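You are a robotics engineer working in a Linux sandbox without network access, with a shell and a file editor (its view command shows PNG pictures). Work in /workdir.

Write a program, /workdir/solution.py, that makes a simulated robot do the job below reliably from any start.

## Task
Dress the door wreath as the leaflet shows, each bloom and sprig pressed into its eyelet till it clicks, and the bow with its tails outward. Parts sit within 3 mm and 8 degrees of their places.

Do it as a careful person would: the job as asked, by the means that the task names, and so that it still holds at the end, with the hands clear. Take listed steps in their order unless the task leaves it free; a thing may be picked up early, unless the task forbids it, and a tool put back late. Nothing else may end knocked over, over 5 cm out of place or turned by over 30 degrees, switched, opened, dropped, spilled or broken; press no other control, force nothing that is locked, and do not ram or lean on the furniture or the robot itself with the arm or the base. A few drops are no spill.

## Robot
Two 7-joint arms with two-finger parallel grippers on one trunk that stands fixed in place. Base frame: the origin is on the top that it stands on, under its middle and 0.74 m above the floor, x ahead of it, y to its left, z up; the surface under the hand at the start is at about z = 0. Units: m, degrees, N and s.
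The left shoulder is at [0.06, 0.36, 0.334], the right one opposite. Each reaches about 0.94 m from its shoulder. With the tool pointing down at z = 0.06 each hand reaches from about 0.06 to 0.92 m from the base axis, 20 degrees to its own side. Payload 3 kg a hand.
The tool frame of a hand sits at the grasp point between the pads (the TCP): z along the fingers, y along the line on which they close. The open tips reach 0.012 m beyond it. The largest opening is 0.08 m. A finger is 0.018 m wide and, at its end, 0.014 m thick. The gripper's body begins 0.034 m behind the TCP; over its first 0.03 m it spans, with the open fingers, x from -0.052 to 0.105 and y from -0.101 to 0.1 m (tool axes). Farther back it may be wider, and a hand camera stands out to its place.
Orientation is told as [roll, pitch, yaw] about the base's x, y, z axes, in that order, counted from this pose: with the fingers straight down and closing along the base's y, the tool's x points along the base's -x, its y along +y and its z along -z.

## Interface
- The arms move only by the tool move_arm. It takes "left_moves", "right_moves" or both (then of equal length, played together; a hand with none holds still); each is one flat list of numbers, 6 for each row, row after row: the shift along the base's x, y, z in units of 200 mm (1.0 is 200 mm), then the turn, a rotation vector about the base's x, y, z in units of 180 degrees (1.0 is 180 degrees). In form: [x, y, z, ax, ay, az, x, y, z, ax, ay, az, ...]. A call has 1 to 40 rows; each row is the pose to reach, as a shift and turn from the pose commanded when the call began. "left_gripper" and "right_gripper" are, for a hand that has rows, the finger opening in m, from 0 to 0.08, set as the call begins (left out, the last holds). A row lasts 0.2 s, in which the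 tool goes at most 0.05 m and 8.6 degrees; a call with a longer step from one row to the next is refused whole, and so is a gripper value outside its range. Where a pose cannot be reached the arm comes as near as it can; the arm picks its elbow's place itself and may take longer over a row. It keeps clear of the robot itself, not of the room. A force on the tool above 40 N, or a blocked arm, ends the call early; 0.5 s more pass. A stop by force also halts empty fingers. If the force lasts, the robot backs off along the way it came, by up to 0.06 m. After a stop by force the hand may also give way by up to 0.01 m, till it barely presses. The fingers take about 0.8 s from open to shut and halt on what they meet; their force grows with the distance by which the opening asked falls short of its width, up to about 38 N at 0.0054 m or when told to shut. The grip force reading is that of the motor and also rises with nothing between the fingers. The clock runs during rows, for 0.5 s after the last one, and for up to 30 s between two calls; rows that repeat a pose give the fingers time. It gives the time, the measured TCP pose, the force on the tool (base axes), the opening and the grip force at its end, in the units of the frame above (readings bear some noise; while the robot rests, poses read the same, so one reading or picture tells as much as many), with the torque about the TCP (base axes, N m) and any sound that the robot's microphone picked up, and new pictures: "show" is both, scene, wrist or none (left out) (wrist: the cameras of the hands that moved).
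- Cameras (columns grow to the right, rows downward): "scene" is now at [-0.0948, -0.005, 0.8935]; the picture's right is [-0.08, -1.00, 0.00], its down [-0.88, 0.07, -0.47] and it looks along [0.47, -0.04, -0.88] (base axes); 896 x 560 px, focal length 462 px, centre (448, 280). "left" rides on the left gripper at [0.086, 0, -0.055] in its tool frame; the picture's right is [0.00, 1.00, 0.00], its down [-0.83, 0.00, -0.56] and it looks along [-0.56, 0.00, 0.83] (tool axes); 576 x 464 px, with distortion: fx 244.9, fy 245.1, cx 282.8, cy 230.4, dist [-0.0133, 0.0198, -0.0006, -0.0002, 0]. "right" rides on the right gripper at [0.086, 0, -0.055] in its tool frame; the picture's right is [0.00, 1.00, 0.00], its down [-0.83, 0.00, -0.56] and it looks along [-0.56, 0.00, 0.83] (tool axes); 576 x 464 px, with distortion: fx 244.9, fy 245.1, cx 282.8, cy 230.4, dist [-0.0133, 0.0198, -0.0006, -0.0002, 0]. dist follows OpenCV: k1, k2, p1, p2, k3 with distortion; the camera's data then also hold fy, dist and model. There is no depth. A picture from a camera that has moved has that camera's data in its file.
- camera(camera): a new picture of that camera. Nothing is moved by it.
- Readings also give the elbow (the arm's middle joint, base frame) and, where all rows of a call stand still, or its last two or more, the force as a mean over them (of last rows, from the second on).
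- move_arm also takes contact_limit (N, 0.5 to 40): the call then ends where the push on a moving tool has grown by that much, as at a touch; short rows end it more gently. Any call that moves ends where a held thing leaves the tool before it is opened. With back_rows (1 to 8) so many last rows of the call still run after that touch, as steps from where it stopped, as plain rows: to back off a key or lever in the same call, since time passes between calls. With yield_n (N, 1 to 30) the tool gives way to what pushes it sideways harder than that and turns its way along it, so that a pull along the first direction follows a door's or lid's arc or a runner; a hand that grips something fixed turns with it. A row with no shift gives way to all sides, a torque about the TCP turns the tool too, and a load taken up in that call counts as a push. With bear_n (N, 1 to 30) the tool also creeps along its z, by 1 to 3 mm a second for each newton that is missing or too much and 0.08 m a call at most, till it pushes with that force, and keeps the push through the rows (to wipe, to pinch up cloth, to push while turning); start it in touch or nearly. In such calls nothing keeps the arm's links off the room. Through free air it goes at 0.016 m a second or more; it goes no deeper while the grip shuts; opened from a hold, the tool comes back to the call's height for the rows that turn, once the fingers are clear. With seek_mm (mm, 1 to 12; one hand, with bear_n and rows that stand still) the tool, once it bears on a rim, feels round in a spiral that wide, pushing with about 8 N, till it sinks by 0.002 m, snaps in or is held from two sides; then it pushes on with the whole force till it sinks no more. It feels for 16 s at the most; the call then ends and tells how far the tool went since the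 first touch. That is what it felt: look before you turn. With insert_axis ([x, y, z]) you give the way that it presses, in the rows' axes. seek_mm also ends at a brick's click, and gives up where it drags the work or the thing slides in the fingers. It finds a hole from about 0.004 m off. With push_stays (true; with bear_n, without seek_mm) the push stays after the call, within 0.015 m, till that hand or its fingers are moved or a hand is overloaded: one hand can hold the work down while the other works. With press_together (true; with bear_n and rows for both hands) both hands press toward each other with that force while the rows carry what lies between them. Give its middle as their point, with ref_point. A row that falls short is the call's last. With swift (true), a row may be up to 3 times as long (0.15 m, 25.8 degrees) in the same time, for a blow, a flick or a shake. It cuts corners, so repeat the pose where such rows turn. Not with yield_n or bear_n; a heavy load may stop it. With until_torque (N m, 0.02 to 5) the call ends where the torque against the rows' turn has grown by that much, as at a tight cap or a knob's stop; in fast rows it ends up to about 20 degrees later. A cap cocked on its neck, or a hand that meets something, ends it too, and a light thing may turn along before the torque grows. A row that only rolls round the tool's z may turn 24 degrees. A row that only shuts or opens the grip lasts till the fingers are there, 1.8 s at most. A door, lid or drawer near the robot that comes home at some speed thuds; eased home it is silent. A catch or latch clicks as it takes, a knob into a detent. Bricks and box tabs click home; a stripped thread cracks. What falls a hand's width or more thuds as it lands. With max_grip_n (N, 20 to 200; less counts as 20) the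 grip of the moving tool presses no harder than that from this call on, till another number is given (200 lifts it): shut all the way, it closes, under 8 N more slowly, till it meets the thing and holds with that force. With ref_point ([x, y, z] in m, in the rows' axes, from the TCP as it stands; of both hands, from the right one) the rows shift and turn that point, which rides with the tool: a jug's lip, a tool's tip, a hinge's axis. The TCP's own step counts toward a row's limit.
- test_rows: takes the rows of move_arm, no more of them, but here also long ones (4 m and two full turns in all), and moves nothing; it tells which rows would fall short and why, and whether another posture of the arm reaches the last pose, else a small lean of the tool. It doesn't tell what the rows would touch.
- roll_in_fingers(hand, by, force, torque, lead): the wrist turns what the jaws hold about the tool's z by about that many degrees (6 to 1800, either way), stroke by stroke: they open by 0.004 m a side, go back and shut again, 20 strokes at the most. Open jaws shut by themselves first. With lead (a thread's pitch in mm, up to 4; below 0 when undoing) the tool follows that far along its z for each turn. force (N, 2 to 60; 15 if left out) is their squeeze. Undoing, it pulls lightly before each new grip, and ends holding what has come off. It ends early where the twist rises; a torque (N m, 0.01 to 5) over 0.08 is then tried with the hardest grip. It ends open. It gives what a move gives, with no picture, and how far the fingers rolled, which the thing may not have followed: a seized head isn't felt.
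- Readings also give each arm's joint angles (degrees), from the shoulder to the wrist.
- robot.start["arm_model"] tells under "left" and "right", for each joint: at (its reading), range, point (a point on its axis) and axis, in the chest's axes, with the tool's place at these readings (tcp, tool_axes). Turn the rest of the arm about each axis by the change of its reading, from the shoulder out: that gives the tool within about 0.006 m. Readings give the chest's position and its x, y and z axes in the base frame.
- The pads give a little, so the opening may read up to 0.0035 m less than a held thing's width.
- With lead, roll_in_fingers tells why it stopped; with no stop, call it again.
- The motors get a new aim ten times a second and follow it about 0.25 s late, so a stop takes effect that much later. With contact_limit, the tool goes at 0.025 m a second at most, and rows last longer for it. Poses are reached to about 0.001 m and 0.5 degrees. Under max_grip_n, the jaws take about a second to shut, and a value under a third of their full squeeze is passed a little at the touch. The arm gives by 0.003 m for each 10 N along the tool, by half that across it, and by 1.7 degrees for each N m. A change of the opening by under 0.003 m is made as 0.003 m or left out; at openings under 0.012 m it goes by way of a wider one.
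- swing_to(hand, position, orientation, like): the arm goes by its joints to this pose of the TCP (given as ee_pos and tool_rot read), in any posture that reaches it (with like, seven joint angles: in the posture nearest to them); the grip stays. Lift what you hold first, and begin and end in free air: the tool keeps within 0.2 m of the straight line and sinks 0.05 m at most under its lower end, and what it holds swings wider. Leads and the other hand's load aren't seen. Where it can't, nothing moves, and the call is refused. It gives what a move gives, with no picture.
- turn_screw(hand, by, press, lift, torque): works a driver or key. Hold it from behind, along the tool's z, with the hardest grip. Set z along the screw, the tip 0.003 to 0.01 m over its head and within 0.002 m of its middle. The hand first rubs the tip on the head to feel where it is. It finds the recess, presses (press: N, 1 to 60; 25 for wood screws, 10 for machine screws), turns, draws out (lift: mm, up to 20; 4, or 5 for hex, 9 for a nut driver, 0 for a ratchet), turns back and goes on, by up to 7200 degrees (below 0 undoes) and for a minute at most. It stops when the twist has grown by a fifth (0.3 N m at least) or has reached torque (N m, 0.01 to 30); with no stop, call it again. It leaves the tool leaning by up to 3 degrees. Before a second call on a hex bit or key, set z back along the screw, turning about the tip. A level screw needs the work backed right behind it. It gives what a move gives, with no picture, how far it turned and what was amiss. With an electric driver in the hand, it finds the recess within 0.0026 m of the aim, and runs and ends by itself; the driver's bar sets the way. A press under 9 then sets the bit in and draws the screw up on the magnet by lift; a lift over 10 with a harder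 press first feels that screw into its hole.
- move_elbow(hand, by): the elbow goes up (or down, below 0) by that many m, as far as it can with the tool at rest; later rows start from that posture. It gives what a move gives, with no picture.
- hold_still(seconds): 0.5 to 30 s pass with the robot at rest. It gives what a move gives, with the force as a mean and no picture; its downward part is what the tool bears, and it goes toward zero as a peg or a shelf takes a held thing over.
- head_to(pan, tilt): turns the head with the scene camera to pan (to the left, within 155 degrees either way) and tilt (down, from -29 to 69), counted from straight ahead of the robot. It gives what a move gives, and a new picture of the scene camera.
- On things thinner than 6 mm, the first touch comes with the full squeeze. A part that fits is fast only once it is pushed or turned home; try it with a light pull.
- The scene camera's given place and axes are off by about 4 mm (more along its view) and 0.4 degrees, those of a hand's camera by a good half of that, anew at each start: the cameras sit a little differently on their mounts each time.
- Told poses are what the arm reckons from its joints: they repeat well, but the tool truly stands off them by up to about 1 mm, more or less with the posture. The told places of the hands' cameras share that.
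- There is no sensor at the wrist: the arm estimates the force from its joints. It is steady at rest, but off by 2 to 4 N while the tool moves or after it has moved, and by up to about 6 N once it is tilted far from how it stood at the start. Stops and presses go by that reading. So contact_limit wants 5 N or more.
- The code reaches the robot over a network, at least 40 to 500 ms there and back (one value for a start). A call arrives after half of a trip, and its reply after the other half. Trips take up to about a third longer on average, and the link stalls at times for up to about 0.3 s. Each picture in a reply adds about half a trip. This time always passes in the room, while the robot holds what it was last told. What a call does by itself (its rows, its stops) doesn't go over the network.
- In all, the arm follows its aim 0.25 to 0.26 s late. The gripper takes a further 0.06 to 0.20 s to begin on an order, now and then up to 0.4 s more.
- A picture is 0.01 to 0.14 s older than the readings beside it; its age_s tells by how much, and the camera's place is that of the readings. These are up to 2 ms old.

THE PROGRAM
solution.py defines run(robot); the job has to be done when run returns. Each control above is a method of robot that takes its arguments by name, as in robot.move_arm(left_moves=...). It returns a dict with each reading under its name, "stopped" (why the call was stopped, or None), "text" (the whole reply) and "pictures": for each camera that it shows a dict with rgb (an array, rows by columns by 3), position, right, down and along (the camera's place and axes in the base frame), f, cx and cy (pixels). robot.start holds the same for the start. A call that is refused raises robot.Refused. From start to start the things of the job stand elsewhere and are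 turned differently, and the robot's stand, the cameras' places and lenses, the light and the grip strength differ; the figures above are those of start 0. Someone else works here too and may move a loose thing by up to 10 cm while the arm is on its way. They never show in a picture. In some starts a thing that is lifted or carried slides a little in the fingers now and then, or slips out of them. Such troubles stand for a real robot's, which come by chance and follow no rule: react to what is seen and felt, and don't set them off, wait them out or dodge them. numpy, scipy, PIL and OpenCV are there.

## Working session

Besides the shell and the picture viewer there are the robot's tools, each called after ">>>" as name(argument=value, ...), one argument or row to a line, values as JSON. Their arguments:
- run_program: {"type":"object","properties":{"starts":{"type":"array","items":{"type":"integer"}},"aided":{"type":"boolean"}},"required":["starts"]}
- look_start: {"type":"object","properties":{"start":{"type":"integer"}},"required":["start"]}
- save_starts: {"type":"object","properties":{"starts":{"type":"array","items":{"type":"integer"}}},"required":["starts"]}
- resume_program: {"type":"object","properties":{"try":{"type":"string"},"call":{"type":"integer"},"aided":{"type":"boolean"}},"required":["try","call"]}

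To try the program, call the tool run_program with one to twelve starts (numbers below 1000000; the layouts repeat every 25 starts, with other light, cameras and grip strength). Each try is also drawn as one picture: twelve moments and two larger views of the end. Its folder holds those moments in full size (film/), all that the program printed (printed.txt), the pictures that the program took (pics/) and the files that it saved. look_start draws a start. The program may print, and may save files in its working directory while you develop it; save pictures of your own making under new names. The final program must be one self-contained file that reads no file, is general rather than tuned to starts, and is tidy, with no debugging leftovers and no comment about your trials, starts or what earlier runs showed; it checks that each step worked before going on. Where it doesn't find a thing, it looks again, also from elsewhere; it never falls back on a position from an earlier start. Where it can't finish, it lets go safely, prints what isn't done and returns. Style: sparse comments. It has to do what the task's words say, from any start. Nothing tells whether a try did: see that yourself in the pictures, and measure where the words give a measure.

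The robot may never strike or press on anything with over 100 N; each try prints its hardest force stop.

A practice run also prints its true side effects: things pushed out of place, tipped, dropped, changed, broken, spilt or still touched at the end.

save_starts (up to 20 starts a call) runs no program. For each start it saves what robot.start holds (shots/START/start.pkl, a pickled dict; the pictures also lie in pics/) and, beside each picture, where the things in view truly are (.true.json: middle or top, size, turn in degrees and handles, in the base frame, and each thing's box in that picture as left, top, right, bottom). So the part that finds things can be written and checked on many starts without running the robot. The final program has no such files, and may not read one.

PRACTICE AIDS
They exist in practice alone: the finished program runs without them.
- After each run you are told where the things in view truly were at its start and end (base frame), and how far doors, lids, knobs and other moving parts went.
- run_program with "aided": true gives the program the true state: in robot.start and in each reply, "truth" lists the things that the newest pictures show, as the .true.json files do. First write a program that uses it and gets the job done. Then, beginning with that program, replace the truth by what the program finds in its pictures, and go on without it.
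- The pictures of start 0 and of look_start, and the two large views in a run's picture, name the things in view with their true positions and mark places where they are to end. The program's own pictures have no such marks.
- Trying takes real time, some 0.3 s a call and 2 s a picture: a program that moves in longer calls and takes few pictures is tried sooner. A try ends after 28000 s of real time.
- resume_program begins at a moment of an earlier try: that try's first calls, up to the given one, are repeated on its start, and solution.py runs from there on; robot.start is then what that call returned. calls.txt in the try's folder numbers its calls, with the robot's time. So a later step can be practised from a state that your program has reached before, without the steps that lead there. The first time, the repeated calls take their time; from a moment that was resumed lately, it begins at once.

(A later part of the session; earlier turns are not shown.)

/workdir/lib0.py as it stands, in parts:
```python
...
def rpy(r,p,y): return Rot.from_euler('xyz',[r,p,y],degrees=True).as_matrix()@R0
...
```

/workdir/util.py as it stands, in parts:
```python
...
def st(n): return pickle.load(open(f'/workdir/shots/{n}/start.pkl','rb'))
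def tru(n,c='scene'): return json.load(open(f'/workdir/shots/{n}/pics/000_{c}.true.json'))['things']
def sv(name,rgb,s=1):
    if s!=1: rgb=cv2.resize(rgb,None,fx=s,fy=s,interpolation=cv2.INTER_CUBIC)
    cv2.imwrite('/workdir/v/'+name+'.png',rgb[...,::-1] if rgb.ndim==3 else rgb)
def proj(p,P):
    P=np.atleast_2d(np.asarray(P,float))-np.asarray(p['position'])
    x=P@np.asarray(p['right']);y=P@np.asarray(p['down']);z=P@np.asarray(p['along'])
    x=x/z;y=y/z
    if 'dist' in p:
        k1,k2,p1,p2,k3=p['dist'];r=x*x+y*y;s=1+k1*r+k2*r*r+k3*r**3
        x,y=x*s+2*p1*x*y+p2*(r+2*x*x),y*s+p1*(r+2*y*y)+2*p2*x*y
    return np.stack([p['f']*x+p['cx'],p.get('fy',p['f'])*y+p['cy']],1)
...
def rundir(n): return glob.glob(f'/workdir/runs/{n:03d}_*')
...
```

```bash
cd /workdir; cat > kin.py <<'E'
import numpy as np
from scipy.spatial.transform import Rotation as Rot
SH={'left':np.array([0.06,0.36,0.334]),'right':np.array([0.06,-0.36,0.334])}
SG={'left':np.array([-1,1,-1,1,-1,1,-1]),'right':np.ones(7)}
UP=np.array([0.0825,0,0.316]);FO=np.array([-0.0825,0,0.384]);HA=np.array([-0.088,0,0.207])
LO=np.radians([-164,-99,-164,6,-164,-33,-209]);HI=np.radians([164,99,164,174,164,179,119])
def ax(k,a):
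    a=np.asarray(a,float);M=np.zeros(a.shape+(3,3));i,j=(k+1)%3,(k+2)%3
    M[...,k,k]=1;M[...,i,i]=M[...,j,j]=np.cos(a);M[...,j,i]=np.sin(a);M[...,i,j]=-np.sin(a);return M
def fk(h,q):
    q=np.asarray(q)*SG[h];R=np.eye(3);p=SH[h]+0*q[...,:3];out=[]
    for i in range(7):
        R=R@ax(1 if i%2 else 2,q[...,i]); out.append((p,R))
        if i in(2,3,5): p=p+R@{2:UP,3:FO,5:HA}[i]
    return out
def ik(h,p,R,q7):
    q7=np.asarray(q7)*SG[h][6]
    R6=R@ax(2,-q7);d=p-R6@HA-SH[h];a,b=np.linalg.norm(UP),np.linalg.norm(FO)
    with np.errstate(invalid='ignore'):
        q4=np.arccos(((d*d).sum(-1)-a*a-b*b)/(2*a*b))+np.arctan2(UP[0],UP[2])-np.arctan2(FO[0],FO[2])
        d4=ax(1,-q4)@UP+FO;d6=np.einsum('...ji,...j->...i',R6,d)
        sp=np.arccos(d4[...,2]/np.hypot(d6[...,0],d6[...,2]))
    out=[]
    for s in(1,-1):
        q6=s*sp-np.arctan2(d6[...,0],d6[...,2]);v=np.einsum('...ij,...j->...i',ax(1,q6),d6)
        q5=np.arctan2(0,d4[...,0])-np.arctan2(v[...,1],v[...,0])
        R3=R6@ax(1,-q6)@ax(2,-q5)@ax(1,-q4)
        for t in(1,-1):
            q=np.stack([np.arctan2(t*R3[...,1,2],t*R3[...,0,2]),t*np.arccos(np.clip(R3[...,2,2],-1,1)),np.arctan2(t*R3[...,2,1],-t*R3[...,2,0]),q4,q5,q6,q7+0*q4],-1)
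            q[...,:6]=(q[...,:6]+np.pi)%(2*np.pi)-np.pi
            out.append(q*SG[h])
    return np.stack(out,-2)
def best(h,p,R,near=None,cond=None):
    Q=ik(h,np.array(p,float),R,np.radians(np.arange(-205,116,2.))).reshape(-1,7)
    m=np.minimum(Q-LO,HI-Q).min(1);Q=Q[m>0.05]
    if cond: Q=Q[cond(np.degrees(Q))]
    if not len(Q): return None
    c=(Q[:,2]**2+0.3*Q[:,4]**2)+((0.3/(np.minimum(Q-LO,HI-Q)+0.1))**2).sum(1)*0.1
    if near is not None: c=((Q-near)**2).sum(1)
    return Q[c.argmin()]
E
python3 -c "
from kin import *; from util import *; from lib0 import rpy
for n in range(3):
  d=st(n)
  for h in SH:
    q=np.radians(d['arm_model'][h]['at']);F=fk(h,q);p,R=F[-1]
    print(np.round((p-d[h+'_ee_pos'])*1e3,1),np.round(F[3][0]-d[h+'_elbow'],4),np.degrees(Rot.from_matrix(R@rpy(*d[h+'_tool_rot']).T).magnitude()).round(2),np.nanmin(abs(ik(h,p,R,q[6])-q).max(1)))
for r in (0.14,0.18,0.22,0.25,0.28,0.33,0.5,0.75,0.8):
  print(r,[None if q is None else np.degrees(q).round().astype(int).tolist() for q in [best('right',[0.06+r,-0.36,0.036],rpy(0,0,y)) for y in (0,180)]])
L={t:o for t,o in log(rundir(6)[0])}
p=L['hand_0']['pictures']['right'];o=L['hand_0'];P=np.array(o['left_ee_pos'])
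g=np.arange(-0.13,0.13,0.0005);z=np.arange(0.04,-0.2,-0.0005);X,Z=np.meshgrid(g,z[::-1])
ims=[]
for t in('hand_0','hand_90'):
  p=L[t]['pictures']['right']
  uv=proj(p,np.c_[P[0]-X.ravel(),np.full(X.size,P[1]),P[2]-Z.ravel()]).astype(np.float32).reshape(X.shape+(2,))
  a=cv2.remap(p['rgb'],uv[...,0],uv[...,1],cv2.INTER_CUBIC)
  for i in range(20,520,40): cv2.line(a,(i,0),(i,480),(255,0,255) if i==260 else (0,200,255),1)
  for i in range(0,480,40): cv2.line(a,(0,i),(520,i),(255,0,255) if i==400 else (0,200,255),1)
  ims.append(a)
sv('a',np.hstack(ims))
"
```

```text
[-0.1 -0.2  0.1] [ 0.0002 -0.0003  0.    ] 0.02 1.2073675392798577e-15
[ 0.  -0.   0.1] [-0.0003  0.0003  0.0001] 0.01 4.621303340002214e-15
[ 0.1 -0.   0.1] [ 0.0003 -0.0004 -0.    ] 0.02 9.471590178833367e-16
[ 0.1 -0.1  0.1] [-0.0004  0.0003 -0.0002] 0.02 1.0547118733938987e-15
[ 0.2 -0.3  0.1] [ 0.      0.0003 -0.0004] 0.04 2.7755575615628914e-16
[-0.1 -0.2  0. ] [ 0.      0.0001 -0.0002] 0.05 4.440892098500626e-16
0.14 [[23, 11, -5, 171, 151, 2, -133], [-23, 11, 5, 171, -151, 2, -47]]
0.18 [[30, 11, -7, 170, 127, 2, -103], [-30, 11, 7, 170, -127, 2, -77]]
0.22 [[23, 12, 0, 168, 106, 0, -83], [-23, 12, 0, 168, -106, 0, -97]]
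0.25 [[24, 12, -3, 168, 86, 1, -65], [-24, 12, 3, 168, -86, 1, -115]]
0.28 [[11, 11, 4, 169, 56, -1, -41], [-11, 11, -4, 169, -56, -1, -139]]
0.33 [[1, 13, 0, 166, 1, 2, -1], [-3, 13, 1, 166, -7, 2, -175]]
0.5 [[1, 26, -1, 136, 1, 18, -1], [-1, 26, 1, 136, -1, 18, -179]]
0.75 [[1, 59, -2, 70, 2, 50, -1], [-1, 59, 2, 70, -2, 50, -179]]
0.8 [[1, 79, -4, 34, 4, 67, -1], [-1, 79, 4, 34, -4, 67, -179]]
```

View /workdir/v/a.png

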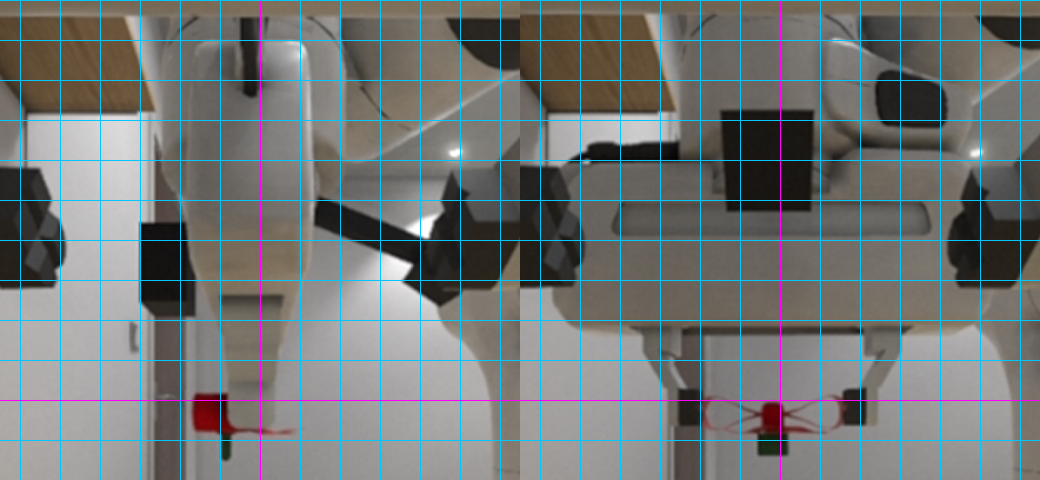

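```bash
cd /workdir && ls -la && cat util.py && cat lib0.py && cat kin.py && cat cal1.py
```

```text
total 56
drwxr-xr-x  7 agent agent 4096 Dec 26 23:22 .
drwxr-xr-x 22 root  root  4096 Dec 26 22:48 ..
-rw-r--r--  1 agent agent  872 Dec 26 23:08 cal0.npy
-rw-r--r--  1 agent agent 2945 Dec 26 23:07 cal1.py
-rw-r--r--  1 agent agent 2125 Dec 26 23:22 kin.py
-rw-r--r--  1 agent agent 2402 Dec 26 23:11 lib0.py
drwxr-xr-x  2 agent agent 4096 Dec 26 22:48 pics
drwxr-xr-x  9 agent agent 4096 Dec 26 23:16 runs
drwxr-xr-x 42 agent agent 4096 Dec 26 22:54 shots
-rw-r--r--  1 agent agent 3816 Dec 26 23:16 solution.py
drwxr-xr-x  3 agent agent 4096 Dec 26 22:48 start0
-rw-r--r--  1 agent agent 1078 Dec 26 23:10 t.py
-rw-r--r--  1 agent agent 1655 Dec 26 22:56 util.py
drwxr-xr-x  2 agent agent 4096 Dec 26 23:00 v
import pickle, json, numpy as np, cv2
def st(n): return pickle.load(open(f'/workdir/shots/{n}/start.pkl','rb'))
def tru(n,c='scene'): return json.load(open(f'/workdir/shots/{n}/pics/000_{c}.true.json'))['things']
def sv(name,rgb,s=1):
    if s!=1: rgb=cv2.resize(rgb,None,fx=s,fy=s,interpolation=cv2.INTER_CUBIC)
    cv2.imwrite('/workdir/v/'+name+'.png',rgb[...,::-1] if rgb.ndim==3 else rgb)
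def proj(p,P):
    P=np.atleast_2d(np.asarray(P,float))-np.asarray(p['position'])
    x=P@np.asarray(p['right']);y=P@np.asarray(p['down']);z=P@np.asarray(p['along'])
    x=x/z;y=y/z
    if 'dist' in p:
        k1,k2,p1,p2,k3=p['dist'];r=x*x+y*y;s=1+k1*r+k2*r*r+k3*r**3
        x,y=x*s+2*p1*x*y+p2*(r+2*x*x),y*s+p1*(r+2*y*y)+2*p2*x*y
    return np.stack([p['f']*x+p['cx'],p.get('fy',p['f'])*y+p['cy']],1)
def top(p,x0,x1,y0,y1,z=0.0,res=0.001):
    X,Y=np.meshgrid(np.arange(x1,x0,-res),np.arange(y1,y0,-res),indexing='ij')
    uv=proj(p,np.stack([X.ravel(),Y.ravel(),np.full(X.size,z)],1)).astype(np.float32).reshape(X.shape+(2,))
    return cv2.remap(p['rgb'],uv[...,0],uv[...,1],cv2.INTER_CUBIC)
import glob
def rundir(n): return glob.glob(f'/workdir/runs/{n:03d}_*')
def log(d): return pickle.load(open(d+'/log.pkl','rb'))
def grid(ims,c):
    h=max(i.shape[0] for i in ims); w=max(i.shape[1] for i in ims)
    ims=[np.pad(i,((0,h-i.shape[0]),(0,w-i.shape[1]),(0,0))) for i in ims]
    while len(ims)%c: ims.append(np.zeros_like(ims[0]))
    return np.vstack([np.hstack(ims[i:i+c]) for i in range(0,len(ims),c)])
def lab(im,t,s=0.6):
    im=np.ascontiguousarray(im).copy(); cv2.putText(im,str(t),(4,int(26*s)+2),0,s,(255,255,0),2 if s>0.5 else 1); return im
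import numpy as np, pickle, cv2
from scipy.spatial.transform import Rotation as Rot
R0=np.diag([-1.,1,-1])
def rv(v): return Rot.from_rotvec(v).as_matrix()
def rpy(r,p,y): return Rot.from_euler('xyz',[r,p,y],degrees=True).as_matrix()@R0
CAM=np.array([0.086,0,-0.055]); ALONG=np.array([-0.5641,0,0.8257])
def extra(o): return [l for l in o['text'].split('\n') if not l.startswith(('time','left_','right_','chest','head pan','left joints','right joints'))]
class B:
    def __init__(s,robot):
        s.r=robot; s.last=robot.start; s.log=[]; s.cmd={h:s.pose(h) for h in('left','right')}
    def pose(s,h): return np.array(s.last[h+'_ee_pos']),rpy(*s.last[h+'_tool_rot'])
    def note(s,o,tag=''):
        if 'time' not in o: o={**s.last,**o}
        s.last=o
        if o.get('pictures'): s.log.append((tag,o))
        if extra(o): print('   !',tag,extra(o))
        return o
    def rows(s,h,way,step=0.04,ang=8.0):
        p,R=s.cmd[h]; out=[]
        for q,Q in way:
            q=np.array(q,float); d=Rot.from_matrix(Q@R.T).as_rotvec()
            n=max(1,int(np.ceil(max(np.linalg.norm(q-p)/step,np.degrees(np.linalg.norm(d))/ang)-1e-6)))
            for i in range(1,n+1): out.append((p+(q-p)*i/n,rv(d*i/n)@R))
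            p,R=q,Q
        return out
    def flat(s,h,c):
        base=s.cmd[h]
        return [float(x) for p,R in c for x in np.r_[(p-base[0])/0.2,Rot.from_matrix(R@base[1].T).as_rotvec()/np.pi]]
    def go(s,h,*way,tag='',step=0.04,show='none',hold=0,**k):
        L=s.rows(h,way or [s.cmd[h]],step); L+=[L[-1]]*hold; goal=L[-1]
        while L:
            c,L=L[:20],L[20:]
            o=s.note(s.r.move_arm(**{h+'_moves':s.flat(h,c)},show='none' if L else show,**k),tag)
            s.cmd[h]=c[-1]
            if o['stopped']:
                s.cmd[h]=s.pose(h); break
        p,R=s.pose(h)
        print(tag,h[0],o['time'],'p',np.round(p*1e3,1),'e',np.round((p-goal[0])*1e3,1),round(np.degrees(Rot.from_matrix(R@goal[1].T).magnitude()),1),'F',o[h+'_force'],'w',o[h+'_grip_width'])
        return o
    def view(s,h,P,R,d,tag='',via=(),**k):
        p=np.array(P)-R@(CAM+ALONG*d)
        return s.go(h,*via,(p,R),tag=tag,show='wrist',**k)
    def dump(s): pickle.dump(s.log,open('log.pkl','wb'))
RAD=[0.122,0.114]*4
def eyelet(k,side,c=(0.3275,0.011),yaw=-0.55):
    a=np.radians(180+yaw-side*(31+19.867*k)); return np.array([c[0]+RAD[k]*np.cos(a),c[1]+RAD[k]*np.sin(a),0.0203])
import numpy as np
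from scipy.spatial.transform import Rotation as Rot
SH={'left':np.array([0.06,0.36,0.334]),'right':np.array([0.06,-0.36,0.334])}
SG={'left':np.array([-1,1,-1,1,-1,1,-1]),'right':np.ones(7)}
UP=np.array([0.0825,0,0.316]);FO=np.array([-0.0825,0,0.384]);HA=np.array([-0.088,0,0.207])
LO=np.radians([-164,-99,-164,6,-164,-33,-209]);HI=np.radians([164,99,164,174,164,179,119])
def ax(k,a):
    a=np.asarray(a,float);M=np.zeros(a.shape+(3,3));i,j=(k+1)%3,(k+2)%3
    M[...,k,k]=1;M[...,i,i]=M[...,j,j]=np.cos(a);M[...,j,i]=np.sin(a);M[...,i,j]=-np.sin(a);return M
def fk(h,q):
    q=np.asarray(q)*SG[h];R=np.eye(3);p=SH[h]+0*q[...,:3];out=[]
    for i in range(7):
        R=R@ax(1 if i%2 else 2,q[...,i]); out.append((p,R))
        if i in(2,3,5): p=p+R@{2:UP,3:FO,5:HA}[i]
    return out
def ik(h,p,R,q7):
    q7=np.asarray(q7)*SG[h][6]
    R6=R@ax(2,-q7);d=p-R6@HA-SH[h];a,b=np.linalg.norm(UP),np.linalg.norm(FO)
    with np.errstate(invalid='ignore'):
        q4=np.arccos(((d*d).sum(-1)-a*a-b*b)/(2*a*b))+np.arctan2(UP[0],UP[2])-np.arctan2(FO[0],FO[2])
        d4=ax(1,-q4)@UP+FO;d6=np.einsum('...ji,...j->...i',R6,d)
        sp=np.arccos(d4[...,2]/np.hypot(d6[...,0],d6[...,2]))
    out=[]
    for s in(1,-1):
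        q6=s*sp-np.arctan2(d6[...,0],d6[...,2]);v=np.einsum('...ij,...j->...i',ax(1,q6),d6)
        q5=np.arctan2(0,d4[...,0])-np.arctan2(v[...,1],v[...,0])
        R3=R6@ax(1,-q6)@ax(2,-q5)@ax(1,-q4)
        for t in(1,-1):
            q=np.stack([np.arctan2(t*R3[...,1,2],t*R3[...,0,2]),t*np.arccos(np.clip(R3[...,2,2],-1,1)),np.arctan2(t*R3[...,2,1],-t*R3[...,2,0]),q4,q5,q6,q7+0*q4],-1)
            q[...,:6]=(q[...,:6]+np.pi)%(2*np.pi)-np.pi
            out.append(q*SG[h])
    return np.stack(out,-2)
def best(h,p,R,near=None,cond=None):
    Q=ik(h,np.array(p,float),R,np.radians(np.arange(-205,116,2.))).reshape(-1,7)
    m=np.minimum(Q-LO,HI-Q).min(1);Q=Q[m>0.05]
    if cond: Q=Q[cond(np.degrees(Q))]
    if not len(Q): return None
    c=(Q[:,2]**2+0.3*Q[:,4]**2)+((0.3/(np.minimum(Q-LO,HI-Q)+0.1))**2).sum(1)*0.1
    if near is not None: c=((Q-near)**2).sum(1)
    return Q[c.argmin()]
from util import *
from scipy.optimize import least_squares
from scipy.spatial.transform import Rotation as Rot
from scipy.ndimage import map_coordinates
L=[o for t,o in log(rundir(6)[0]) if t=='cal']
px=np.array([(322,579),(449,553),(501,488),(555,425),(555,341),(556,257),(502,193),(450,128),(366,114),(287,114),(204,126),(150,190),(94,253),(94,337),(91,420),(145,484),(196,550)],float)
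E0=np.c_[0.5-px[:,1]*0.0005,0.17-px[:,0]*0.0005,np.full(17,0.02)]
def hole(p,c,rng=0.005):
    res=0.0002;n=int(rng/res)+25
    g=np.arange(-n,n+1)*res
    X,Y=np.meshgrid(g,g,indexing='ij')
    uv=proj(p,np.c_[X.ravel()+c[0],Y.ravel()+c[1],np.full(X.size,c[2])]).astype(np.float32).reshape(X.shape+(2,))
    if uv.min()<0 or uv[...,0].max()>575 or uv[...,1].max()>430: return None
    im=cv2.remap(p['rgb'],uv[...,0],uv[...,1],cv2.INTER_CUBIC)
    G=np.log(im[...,1].astype(np.float32)+12)
    k=np.arange(-25,26)*res; r=np.hypot(*np.meshgrid(k,k)); K=(r-0.0032)*np.exp(-((r-0.0032)/0.0006)**2); K=np.where(K>0,K/K[K>0].sum(),-K/K[K<0].sum()).astype(np.float32)
    S=cv2.matchTemplate(G,K,cv2.TM_CCORR); i,j=np.unravel_index(S.argmax(),S.shape)
    if min(i,j)<1 or max(i,j)>S.shape[0]-2: return None
    di=0.5*(S[i-1,j]-S[i+1,j])/(S[i-1,j]-2*S[i,j]+S[i+1,j]);dj=0.5*(S[i,j-1]-S[i,j+1])/(S[i,j-1]-2*S[i,j]+S[i,j+1])
    q=np.array([c[0]+(i+di+25-n)*res,c[1]+(j+dj+25-n)*res,c[2]])
    return proj(p,q)[0],S[i,j],im[i:i+51,j:j+51],im
obs=[];crops=[]
for vi,o in enumerate(L):
    h=list(o['pictures'])[0];p=o['pictures'][h]
    for k in range(1,17):
        r=hole(p,E0[k])
        if r and r[1]>0.3:
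            obs.append((vi,h,k,r[0])); 
            if vi in(1,6,10): crops.append(r[3])
sv('a',grid(crops[:36],12))
def cam(p,d):
    A=np.stack([p['right'],p['down'],p['along']],1); q=dict(p)
    q['position']=p['position']+A@d[:3]; A=A@Rot.from_rotvec(d[3:6]).as_matrix()
    q['right'],q['down'],q['along']=A.T; return q
def res(x,free):
    out=[]
    for vi,h,k,uv in obs:
        p=cam(L[vi]['pictures'][h],x[:6] if h=='left' else x[6:12])
        P=np.r_[x[12+2*(k-1):14+2*(k-1)],0.0203]+(x[45+3*vi:48+3*vi] if free else 0)
        out.append(proj(p,P)[0]-uv)
    return np.r_[np.concatenate(out),x[45:]*400]
for free in (0,1):
    x0=np.r_[np.zeros(12),E0[1:,:2].ravel(),0.02,np.zeros(3*len(L))]
    s=least_squares(res,x0,args=(free,),loss='soft_l1',f_scale=0.3,x_scale=1e-3)
    x=s.x;print(len(obs),'med px',np.median(abs(s.fun[:2*len(obs)])))
    print('L',np.round(x[:3]*1e3,2),np.round(np.degrees(x[3:6]),2),'R',np.round(x[6:9]*1e3,2),np.round(np.degrees(x[9:12]),2),'z',x[44])
print(np.round(x[45:].reshape(-1,3)*1e3,2))
E=x[12:44].reshape(-1,2); print(np.round(E,4))
np.save('cal0.npy',x)
f=least_squares(lambda c:np.hypot(*(E-c[:2]).T)-c[2]-c[3]*np.array([1,-1,1,-1,1,-1,1,-1,-1,1,-1,1,-1,1,-1,1]),[0.33,0,0.1,0]).x; print(f)
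D=E-f[:2]; print(np.round(np.hypot(*D.T)*1e3,2)); print(np.round(np.degrees(np.arctan2(-D[:,1],-D[:,0])),2))
```

View /workdir/start0/pics/000_scene.png

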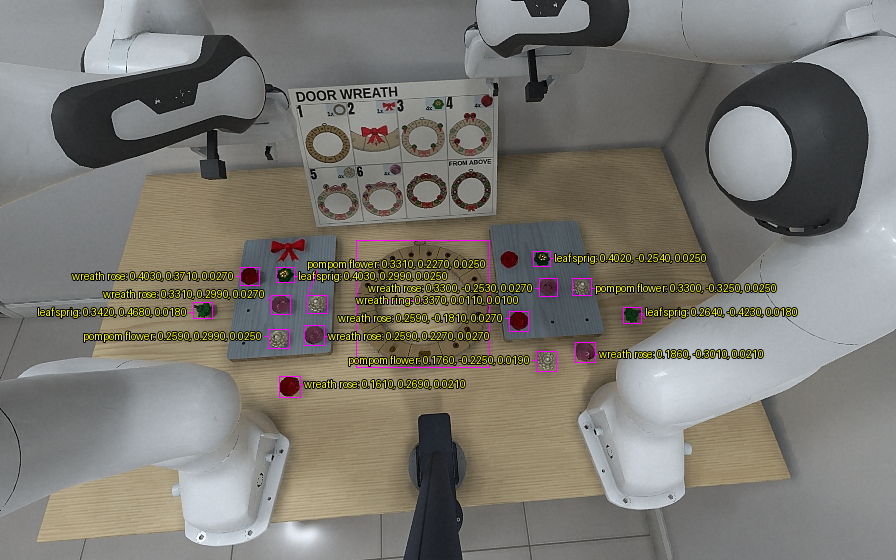

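```bash
cd /workdir && cat > t.py <<'E'
from util import *
import json
print(json.dumps(tru(0)[:3]))
for n in range(25):
    T={}
    for c in('scene','left','right'):
        for t in tru(n,c):
            T[(t['name'],tuple(np.round(t.get('centre',t.get('middle',[0,0,0])),3)))]=t
    print(n,list(T.values())[0].keys()) if n==0 else None
E
python t.py; sed -n 1,60p solution.py | tail -25; ls runs; cat runs/008_*/printed.txt | tail -40
```

```text
[{"name": "wreath ring", "centre": [0.337, 0.011, 0.01], "size": [0.278, 0.297, 0.02], "yaw": -91.0, "tilt": 0, "foot_top_z": [0.0, 0.02], "box": [356, 240, 489, 367]}, {"name": "leaf sprig", "centre": [0.342, 0.468, 0.018], "size": [0.036, 0.036, 0.037], "yaw": -111.0, "tilt": 150, "foot_top_z": [-0.009, 0.045], "box": [193, 302, 212, 318]}, {"name": "wreath rose", "centre": [0.259, -0.181, 0.027], "size": [0.037, 0.037, 0.041], "yaw": -90.0, "tilt": 0, "foot_top_z": [0.006, 0.047], "box": [509, 311, 528, 331]}]
0 dict_keys(['name', 'centre', 'size', 'yaw', 'tilt', 'foot_top_z', 'box'])
                s.cmd[h]=s.pose(h); break
        p,R=s.pose(h)
        print(tag,h[0],o['time'],'p',np.round(p*1e3,1),'e',np.round((p-goal[0])*1e3,1),round(np.degrees(Rot.from_matrix(R@goal[1].T).magnitude()),1),'F',o[h+'_force'],'w',o[h+'_grip_width'])
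        return o
    def view(s,h,P,R,d,tag='',via=(),**k):
        p=np.array(P)-R@(CAM+ALONG*d)
        return s.go(h,*via,(p,R),tag=tag,show='wrist',**k)
    def dump(s): pickle.dump(s.log,open('log.pkl','wb'))
RAD=[0.122,0.114]*4
def eyelet(k,side,c=(0.3275,0.011),yaw=-0.55):
    a=np.radians(180+yaw-side*(31+19.867*k)); return np.array([c[0]+RAD[k]*np.cos(a),c[1]+RAD[k]*np.sin(a),0.0203])
def run(robot):
    b=B(robot)
    for h in ('left','right'):
        p,R=b.pose(h); b.go(h,([p[0],p[1],0.38],R),([0.42,0.4 if h=='left' else -0.4,0.3],R))
    S=np.array([0.06,-0.36])
    h='right'
    seen=set()
    for az in (-50,0,50):
      for r in (0.15,0.18,0.21,0.24,0.27):
        out=[]
        for dy in (-90,-45,0,45,90,135,180):
            u=np.array([np.cos(np.radians(az)),np.sin(np.radians(az))])
            way=[([*(S+0.36*u),0.15],rpy(0,0,az+dy/2)),([*(S+0.36*u),0.085],rpy(0,0,az+dy)),([*(S+r*u),0.085],rpy(0,0,az+dy)),([*(S+r*u),0.035],rpy(0,0,az+dy))]
            o=robot.test_rows(right_moves=b.flat(h,way))
002_start1
004_start0
005_start0
006_start0
007_start0
008_start0
009_start0
down l 78.2 p [255.9  99.2  39.2] e [0.  0.4 2. ] 0.2 F [-1.0, 1.6, 12.1] w 0.035
relax l 79.1 p [255.9  99.2  39.2] e [0. 0. 0.] 0.1 F [1.0, -1.0, 1.7] w 0.035
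 l 81.0 p [256.  100.3  39.3] e [0.1 1.1 0.1] 0.1 F [1.1, -1.9, 1.6] w 0.05
after l 82.5 p [255.4 100.2 101. ] e [-0.5  0.6 -0.3] 0.1 F [0.6, -0.7, -0.8] w 0.05
above l 84.7 p [331.2 227.6  80.6] e [0.2 0.6 0.6] 0.1 F [0.0, -1.6, -0.6] w 0.05
down l 86.0 p [331.  227.7  37.6] e [0.  0.7 0.6] 0.2 F [0.2, -2.5, -1.1] w 0.05
still l 86.9 p [330.9 227.7  37.6] e [-0.1  0.7  0.6] 0.1 F [0.1, -2.4, -1.2] w 0.05
still l 87.8 p [330.9 227.7  37.6] e [-0.1  0.7  0.6] 0.1 F [0.1, -2.4, -1.1] w 0.05
still l 88.7 p [330.9 227.7  37.6] e [-0.1  0.7  0.6] 0.1 F [0.1, -2.4, -1.1] w 0.05
grip l 91.2 p [330.9 227.6  37.6] e [-0.1  0.6  0.6] 0.1 F [-0.1, -2.5, -0.9] w 0.0364
lift l 93.1 p [330.6 227.9  89.5] e [-0.4  0.9 -0.5] 0.1 F [0.8, -1.3, -0.9] w 0.0364
hover l 95.1 p [434.2  70.   54.8] e [ 0.8 -0.1  0.5] 0.2 F [0.4, -2.5, 0.0] w 0.0364
still l 96.0 p [433.5  70.2  54.4] e [0.1 0.1 0.1] 0.3 F [0.6, -2.3, -0.4] w 0.0364
still l 96.9 p [433.5  70.2  54.4] e [0.1 0.1 0.1] 0.3 F [0.6, -2.3, -0.4] w 0.0364
   ! touch ["stopped in row 12 (left hand): the force on the tool changed by as much as was asked; the commanded pose now lies on the row's line, as far along as the tool got"]
touch l 100.0 p [433.5  70.3  45.3] e [ 0.1  0.2 14. ] 0.3 F [-0.1, -0.3, -0.1] w 0.0364
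push l 100.9 p [433.4  70.3  45.3] e [-0.1  0.   1. ] 0.1 F [-0.5, -0.1, 2.6] w 0.0364
push l 101.8 p [433.4  70.2  45.2] e [-0.1 -0.1  1.9] 0.1 F [-1.0, 0.3, 5.2] w 0.0364
push l 102.7 p [433.3  70.2  44.7] e [-0.2 -0.1  2.4] 0.1 F [-1.6, 0.7, 6.5] w 0.0364
push l 103.6 p [433.3  70.2  44.5] e [-0.2 -0.1  3.2] 0.1 F [-1.9, 1.0, 7.7] w 0.0364
push l 104.5 p [433.4  70.3  44. ] e [-0.1  0.   3.7] 0.1 F [-2.2, 1.4, 9.5] w 0.0364
push l 105.4 p [433.4  70.3  43.8] e [-0.1  0.   4.5] 0.1 F [-2.7, 1.7, 10.6] w 0.0364
push l 106.3 p [433.3  70.4  43.4] e [-0.2  0.1  5.1] 0.1 F [-3.3, 2.2, 12.3] w 0.0364
   ! push ['heard: snap']
push l 107.2 p [433.4  70.1  40. ] e [-0.1 -0.2  2.7] 0.2 F [-1.7, 0.5, 6.6] w 0.0364
push l 108.1 p [433.4  70.1  39.6] e [-0.1 -0.2  3.3] 0.2 F [-1.5, 1.1, 6.8] w 0.0364
push l 109.0 p [433.4  70.1  39.5] e [-0.1 -0.2  4.2] 0.2 F [-2.4, 1.9, 10.5] w 0.0364
push l 109.9 p [433.4  70.1  39.5] e [-0.1 -0.2  5.2] 0.3 F [-3.2, 2.5, 13.5] w 0.0364
push l 110.8 p [433.4  70.   39.5] e [-0.1 -0.3  6.2] 0.3 F [-4.0, 3.1, 16.6] w 0.0364
relax l 111.7 p [433.4  70.1  39.5] e [0.  0.1 0. ] 0.2 F [0.1, -0.1, 0.4] w 0.0364
pull l 112.7 p [433.3  70.2  39.9] e [-0.1  0.2 -0.6] 0.1 F [0.4, -0.8, -2.3] w 0.0364
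[('wreath ring', [0.336, 0.011, 0.01], 0), ('pompom flower', [0.433, 0.07, 0.027], 1)]
pull l 113.7 p [433.3  70.3  41. ] e [-0.1  0.3 -0.5] 0.2 F [0.0, -0.6, -2.4] w 0.0364
[('wreath ring', [0.336, 0.011, 0.011], 0), ('pompom flower', [0.433, 0.07, 0.028], 1)]
pull l 114.7 p [433.1  70.2  41.9] e [-0.3  0.2 -0.6] 0.2 F [0.2, -0.4, -2.9] w 0.0364
[('wreath ring', [0.336, 0.011, 0.011], 1), ('pompom flower', [0.433, 0.07, 0.029], 1)]
down l 116.5 p [433.4  70.4  39.4] e [0.  0.4 1.9] 0.2 F [-1.4, 1.5, 5.7] w 0.0364
relax l 117.4 p [433.4  70.4  39.4] e [0. 0. 0.] 0.2 F [0.1, 0.0, 0.2] w 0.0364
 l 119.3 p [433.4  70.4  39.4] e [0. 0. 0.] 0.2 F [0.1, -0.1, 0.1] w 0.0496
after l 120.4 p [433.   71.1 101. ] e [-0.4  1.  -0.3] 0.2 F [0.1, 0.0, 0.3] w 0.0496
```

```bash
cd /workdir && cat > loose.py <<'E'
from util import *
import kin
for n in range(25):
    T={}
    for m in (n,n+25):
      if m>39: continue
      for c in('scene','left','right'):
        for t in tru(m,c):
            T[(t['name'],tuple(t['centre']))]=t
    ring=[t for t in T.values() if 'ring' in t['name']][0]
    out=[];cnt=0
    for t in T.values():
        if t is ring or 'board' in t['name'] or 'leaflet' in t['name']: continue
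        cnt+=1
        c=t['centre']
        if t['tilt']>1 or abs(t['foot_top_z'][0]-0.006)>0.0015:
            r=min(np.hypot(c[0]-0.06,abs(c[1])-0.36),9)
            out.append(f"{t['name'][:6]}({c[0]:.3f},{c[1]:.3f},{c[2]*1e3:.0f})t{t['tilt']} r{r:.2f}")
    print(n,ring['centre'][:2],ring['yaw'],cnt,' | '.join(out))
print(set(t['name'] for n in range(25) for c in('scene','left','right') for t in tru(n,c)))
E
python loose.py
```

```text
0 [0.337, 0.011] -91.0 15 leaf s(0.342,0.468,18)t150 r0.30 | leaf s(0.264,-0.423,18)t150 r0.21 | wreath(0.161,0.269,21)t0 r0.14 | wreath(0.186,-0.301,21)t0 r0.14 | pompom(0.176,-0.225,19)t0 r0.18
1 [0.353, -0.166] -90.0 18 pompom(0.180,0.160,19)t0 r0.23 | wreath(0.135,0.071,21)t0 r0.30 | leaf s(0.436,-0.556,24)t4 r0.42 | wreath(0.353,-0.165,10)t0 r0.35
2 [0.295, -0.179] -90.0 15 pompom(0.150,0.073,19)t0 r0.30 | wreath(0.184,0.151,21)t0 r0.24
3 [0.34, -0.082] -95.0 15 pompom(0.105,0.223,19)t0 r0.14
4 [0.31, 0.03] 88.0 15 pompom(0.199,0.304,14)t49 r0.15 | wreath(0.184,-0.278,21)t0 r0.15 | pompom(0.193,-0.202,19)t0 r0.21
5 [0.309, -0.23] -92.0 15 leaf s(0.416,-0.055,13)t54 r0.47 | pompom(0.061,0.070,19)t0 r0.29 | leaf s(0.344,-0.637,13)t54 r0.40
6 [0.356, -0.176] -97.0 15 pompom(0.089,0.059,19)t0 r0.30 | wreath(0.208,0.169,21)t0 r0.24 | wreath(0.519,0.162,20)t56 r0.50
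7 [0.362, -0.18] -86.0 16 pompom(0.148,0.075,19)t0 r0.30 | wreath(0.147,0.141,21)t0 r0.24
8 [0.362, -0.172] -90.0 15 pompom(0.170,0.059,19)t0 r0.32 | wreath(0.092,0.098,21)t0 r0.26
9 [0.35, 0.011] -90.0 15 leaf s(0.348,0.412,13)t54 r0.29 | pompom(0.180,0.331,14)t49 r0.12 | pompom(0.183,-0.230,19)t0 r0.18
10 [0.313, -0.17] -93.0 15 pompom(0.177,0.054,19)t0 r0.33 | wreath(0.067,0.149,21)t0 r0.21 | leaf s(0.431,-0.569,13)t54 r0.43
11 [0.326, -0.225] -90.0 14 leaf s(0.215,0.220,18)t150 r0.21 | pompom(0.089,0.046,19)t0 r0.32 | wreath(0.089,0.120,21)t0 r0.24 | wreath(0.481,0.108,24)t90 r0.49
12 [0.354, 0.03] -88.0 16 pompom(0.184,-0.228,19)t0 r0.18
13 [0.355, 0.122] -88.0 19 wreath(0.167,-0.124,21)t0 r0.26 | pompom(0.181,-0.223,19)t0 r0.18
14 [0.365, -0.085] -92.0 15 leaf s(0.336,0.323,13)t53 r0.28 | wreath(0.110,0.198,21)t0 r0.17 | pompom(0.176,-0.304,19)t0 r0.13
15 [0.342, 0.112] 90.0 15 wreath(0.168,-0.191,21)t0 r0.20 | pompom(0.189,-0.106,19)t0 r0.28
16 [0.366, -0.075] -89.0 15 leaf s(0.523,0.278,13)t55 r0.47 | pompom(0.078,0.163,19)t0 r0.20 | wreath(0.156,0.228,21)t0 r0.16
17 [0.359, 0.027] -86.0 15 leaf s(0.345,0.474,18)t150 r0.31 | wreath(0.166,0.292,21)t0 r0.13 | wreath(0.173,-0.221,21)t0 r0.18
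18 [0.33, 0.027] -85.0 15 wreath(0.175,0.325,21)t0 r0.12 | wreath(0.167,-0.273,21)t0 r0.14 | leaf s(0.404,-0.370,13)t53 r0.34 | pompom(0.190,-0.199,19)t0 r0.21
19 [0.362, 0.03] -92.0 15 leaf s(0.299,0.469,18)t150 r0.26 | pompom(0.157,0.252,19)t0 r0.15 | wreath(0.084,0.189,21)t180 r0.17 | pompom(0.172,-0.277,19)t0 r0.14
20 [0.371, 0.133] -90.0 15 leaf s(0.321,0.568,18)t150 r0.33 | pompom(0.183,-0.126,19)t0 r0.26
21 [0.308, -0.226] -89.0 15 leaf s(0.476,0.144,13)t55 r0.47 | pompom(0.109,0.018,19)t0 r0.35
22 [0.354, 0.121] -88.0 15 wreath(0.174,-0.136,21)t0 r0.25
23 [0.358, -0.079] 3.0 15 leaf s(0.340,0.322,13)t54 r0.28 | pompom(0.117,0.208,19)t0 r0.16 | pompom(0.171,-0.311,19)t0 r0.12
24 [0.348, -0.181] -91.0 15 leaf s(0.334,0.269,18)t150 r0.29 | pompom(0.091,0.052,19)t0 r0.31 | wreath(0.166,0.108,21)t0 r0.27
{'wreath ring', 'leaf sprig', 'door wreath leaflet', 'wreath bow', 'pompom flower', 'wreath rose', 'bloom and sprig board'}
```

```bash
cd /workdir && cat > body.py <<'E'
from kin import *
LINKS=[(0,0,-.075,0,.058),(0,0,-.03,0,.06),(0,0,-.035,-.07,.058),(0,0,0,-.12,.06),(0,0,0,-.17,.06),
(1,0,.075,0,.058),(1,0,.03,0,.06),(1,0,.035,.07,.058),(1,0,0,.12,.06),(1,0,0,.17,.06),
(2,0,0,.22,.06),(2,.035,.025,.275,.058),(2,.0825,.06,.316,.054),(2,.0825,.02,.316,.056),
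(3,0,-.02,0,.056),(3,0,-.06,0,.054),(3,-.045,-.025,.04,.058),(3,-.0825,0,.095,.06),
(4,0,0,-.23,.06),(4,0,.045,-.18,.045),(4,0,.078,-.135,.035),(4,0,.088,-.095,.033),(4,0,.092,-.055,.036),(4,0,.082,0,.049),(4,0,.035,0,.052),
(5,0,-.005,0,.05),(5,-.088,0,-.035,.048),(5,-.088,0,.015,.048),(5,-.045,0,0,.05),(6,0,0,-.135,.047)]
def balls(h,q):
    F=fk(h,q)
    return np.stack([F[i][0]+F[i][1]@np.array(c) for i,*c,r in LINKS],-2),np.array([l[-1] for l in LINKS])
E
cat > t.py <<'E'
from util import *
from body import *
ims=[]
for n in (3,):
    s=st(n);p=s['pictures']['scene'];im=p['rgb'].copy()
    print([k for k in s.keys()])
    for h in('left','right'):
        C,r=balls(h,np.radians(s[h+'_joint angles']))
        uv=proj(p,C);z=(C-p['position'])@p['along']
        for u,zz,rr in zip(uv,z,r):
            if zz>0.1: cv2.circle(im,tuple(int(v) for v in u),int(p['f']*rr/zz),(255,0,0),1)
    for z in (0,0.1,0.3,0.5,0.7):
        u=proj(p,[0,0,z])[0]; cv2.circle(im,tuple(int(v) for v in u),2,(0,255,0),-1)
    sv('a',im)
E
python t.py
```

```text
['stopped', 'text', 'time', 'left_ee_pos', 'left_tool_rot', 'left_force', 'left_ft_torque', 'left_grip_width', 'left_finger_force', 'left_joint angles', 'left_elbow', 'right_ee_pos', 'right_tool_rot', 'right_force', 'right_ft_torque', 'right_grip_width', 'right_finger_force', 'right_joint angles', 'right_elbow', 'chest position', 'chest axes', 'head pan, tilt', 'pictures', 'arm_model']
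```

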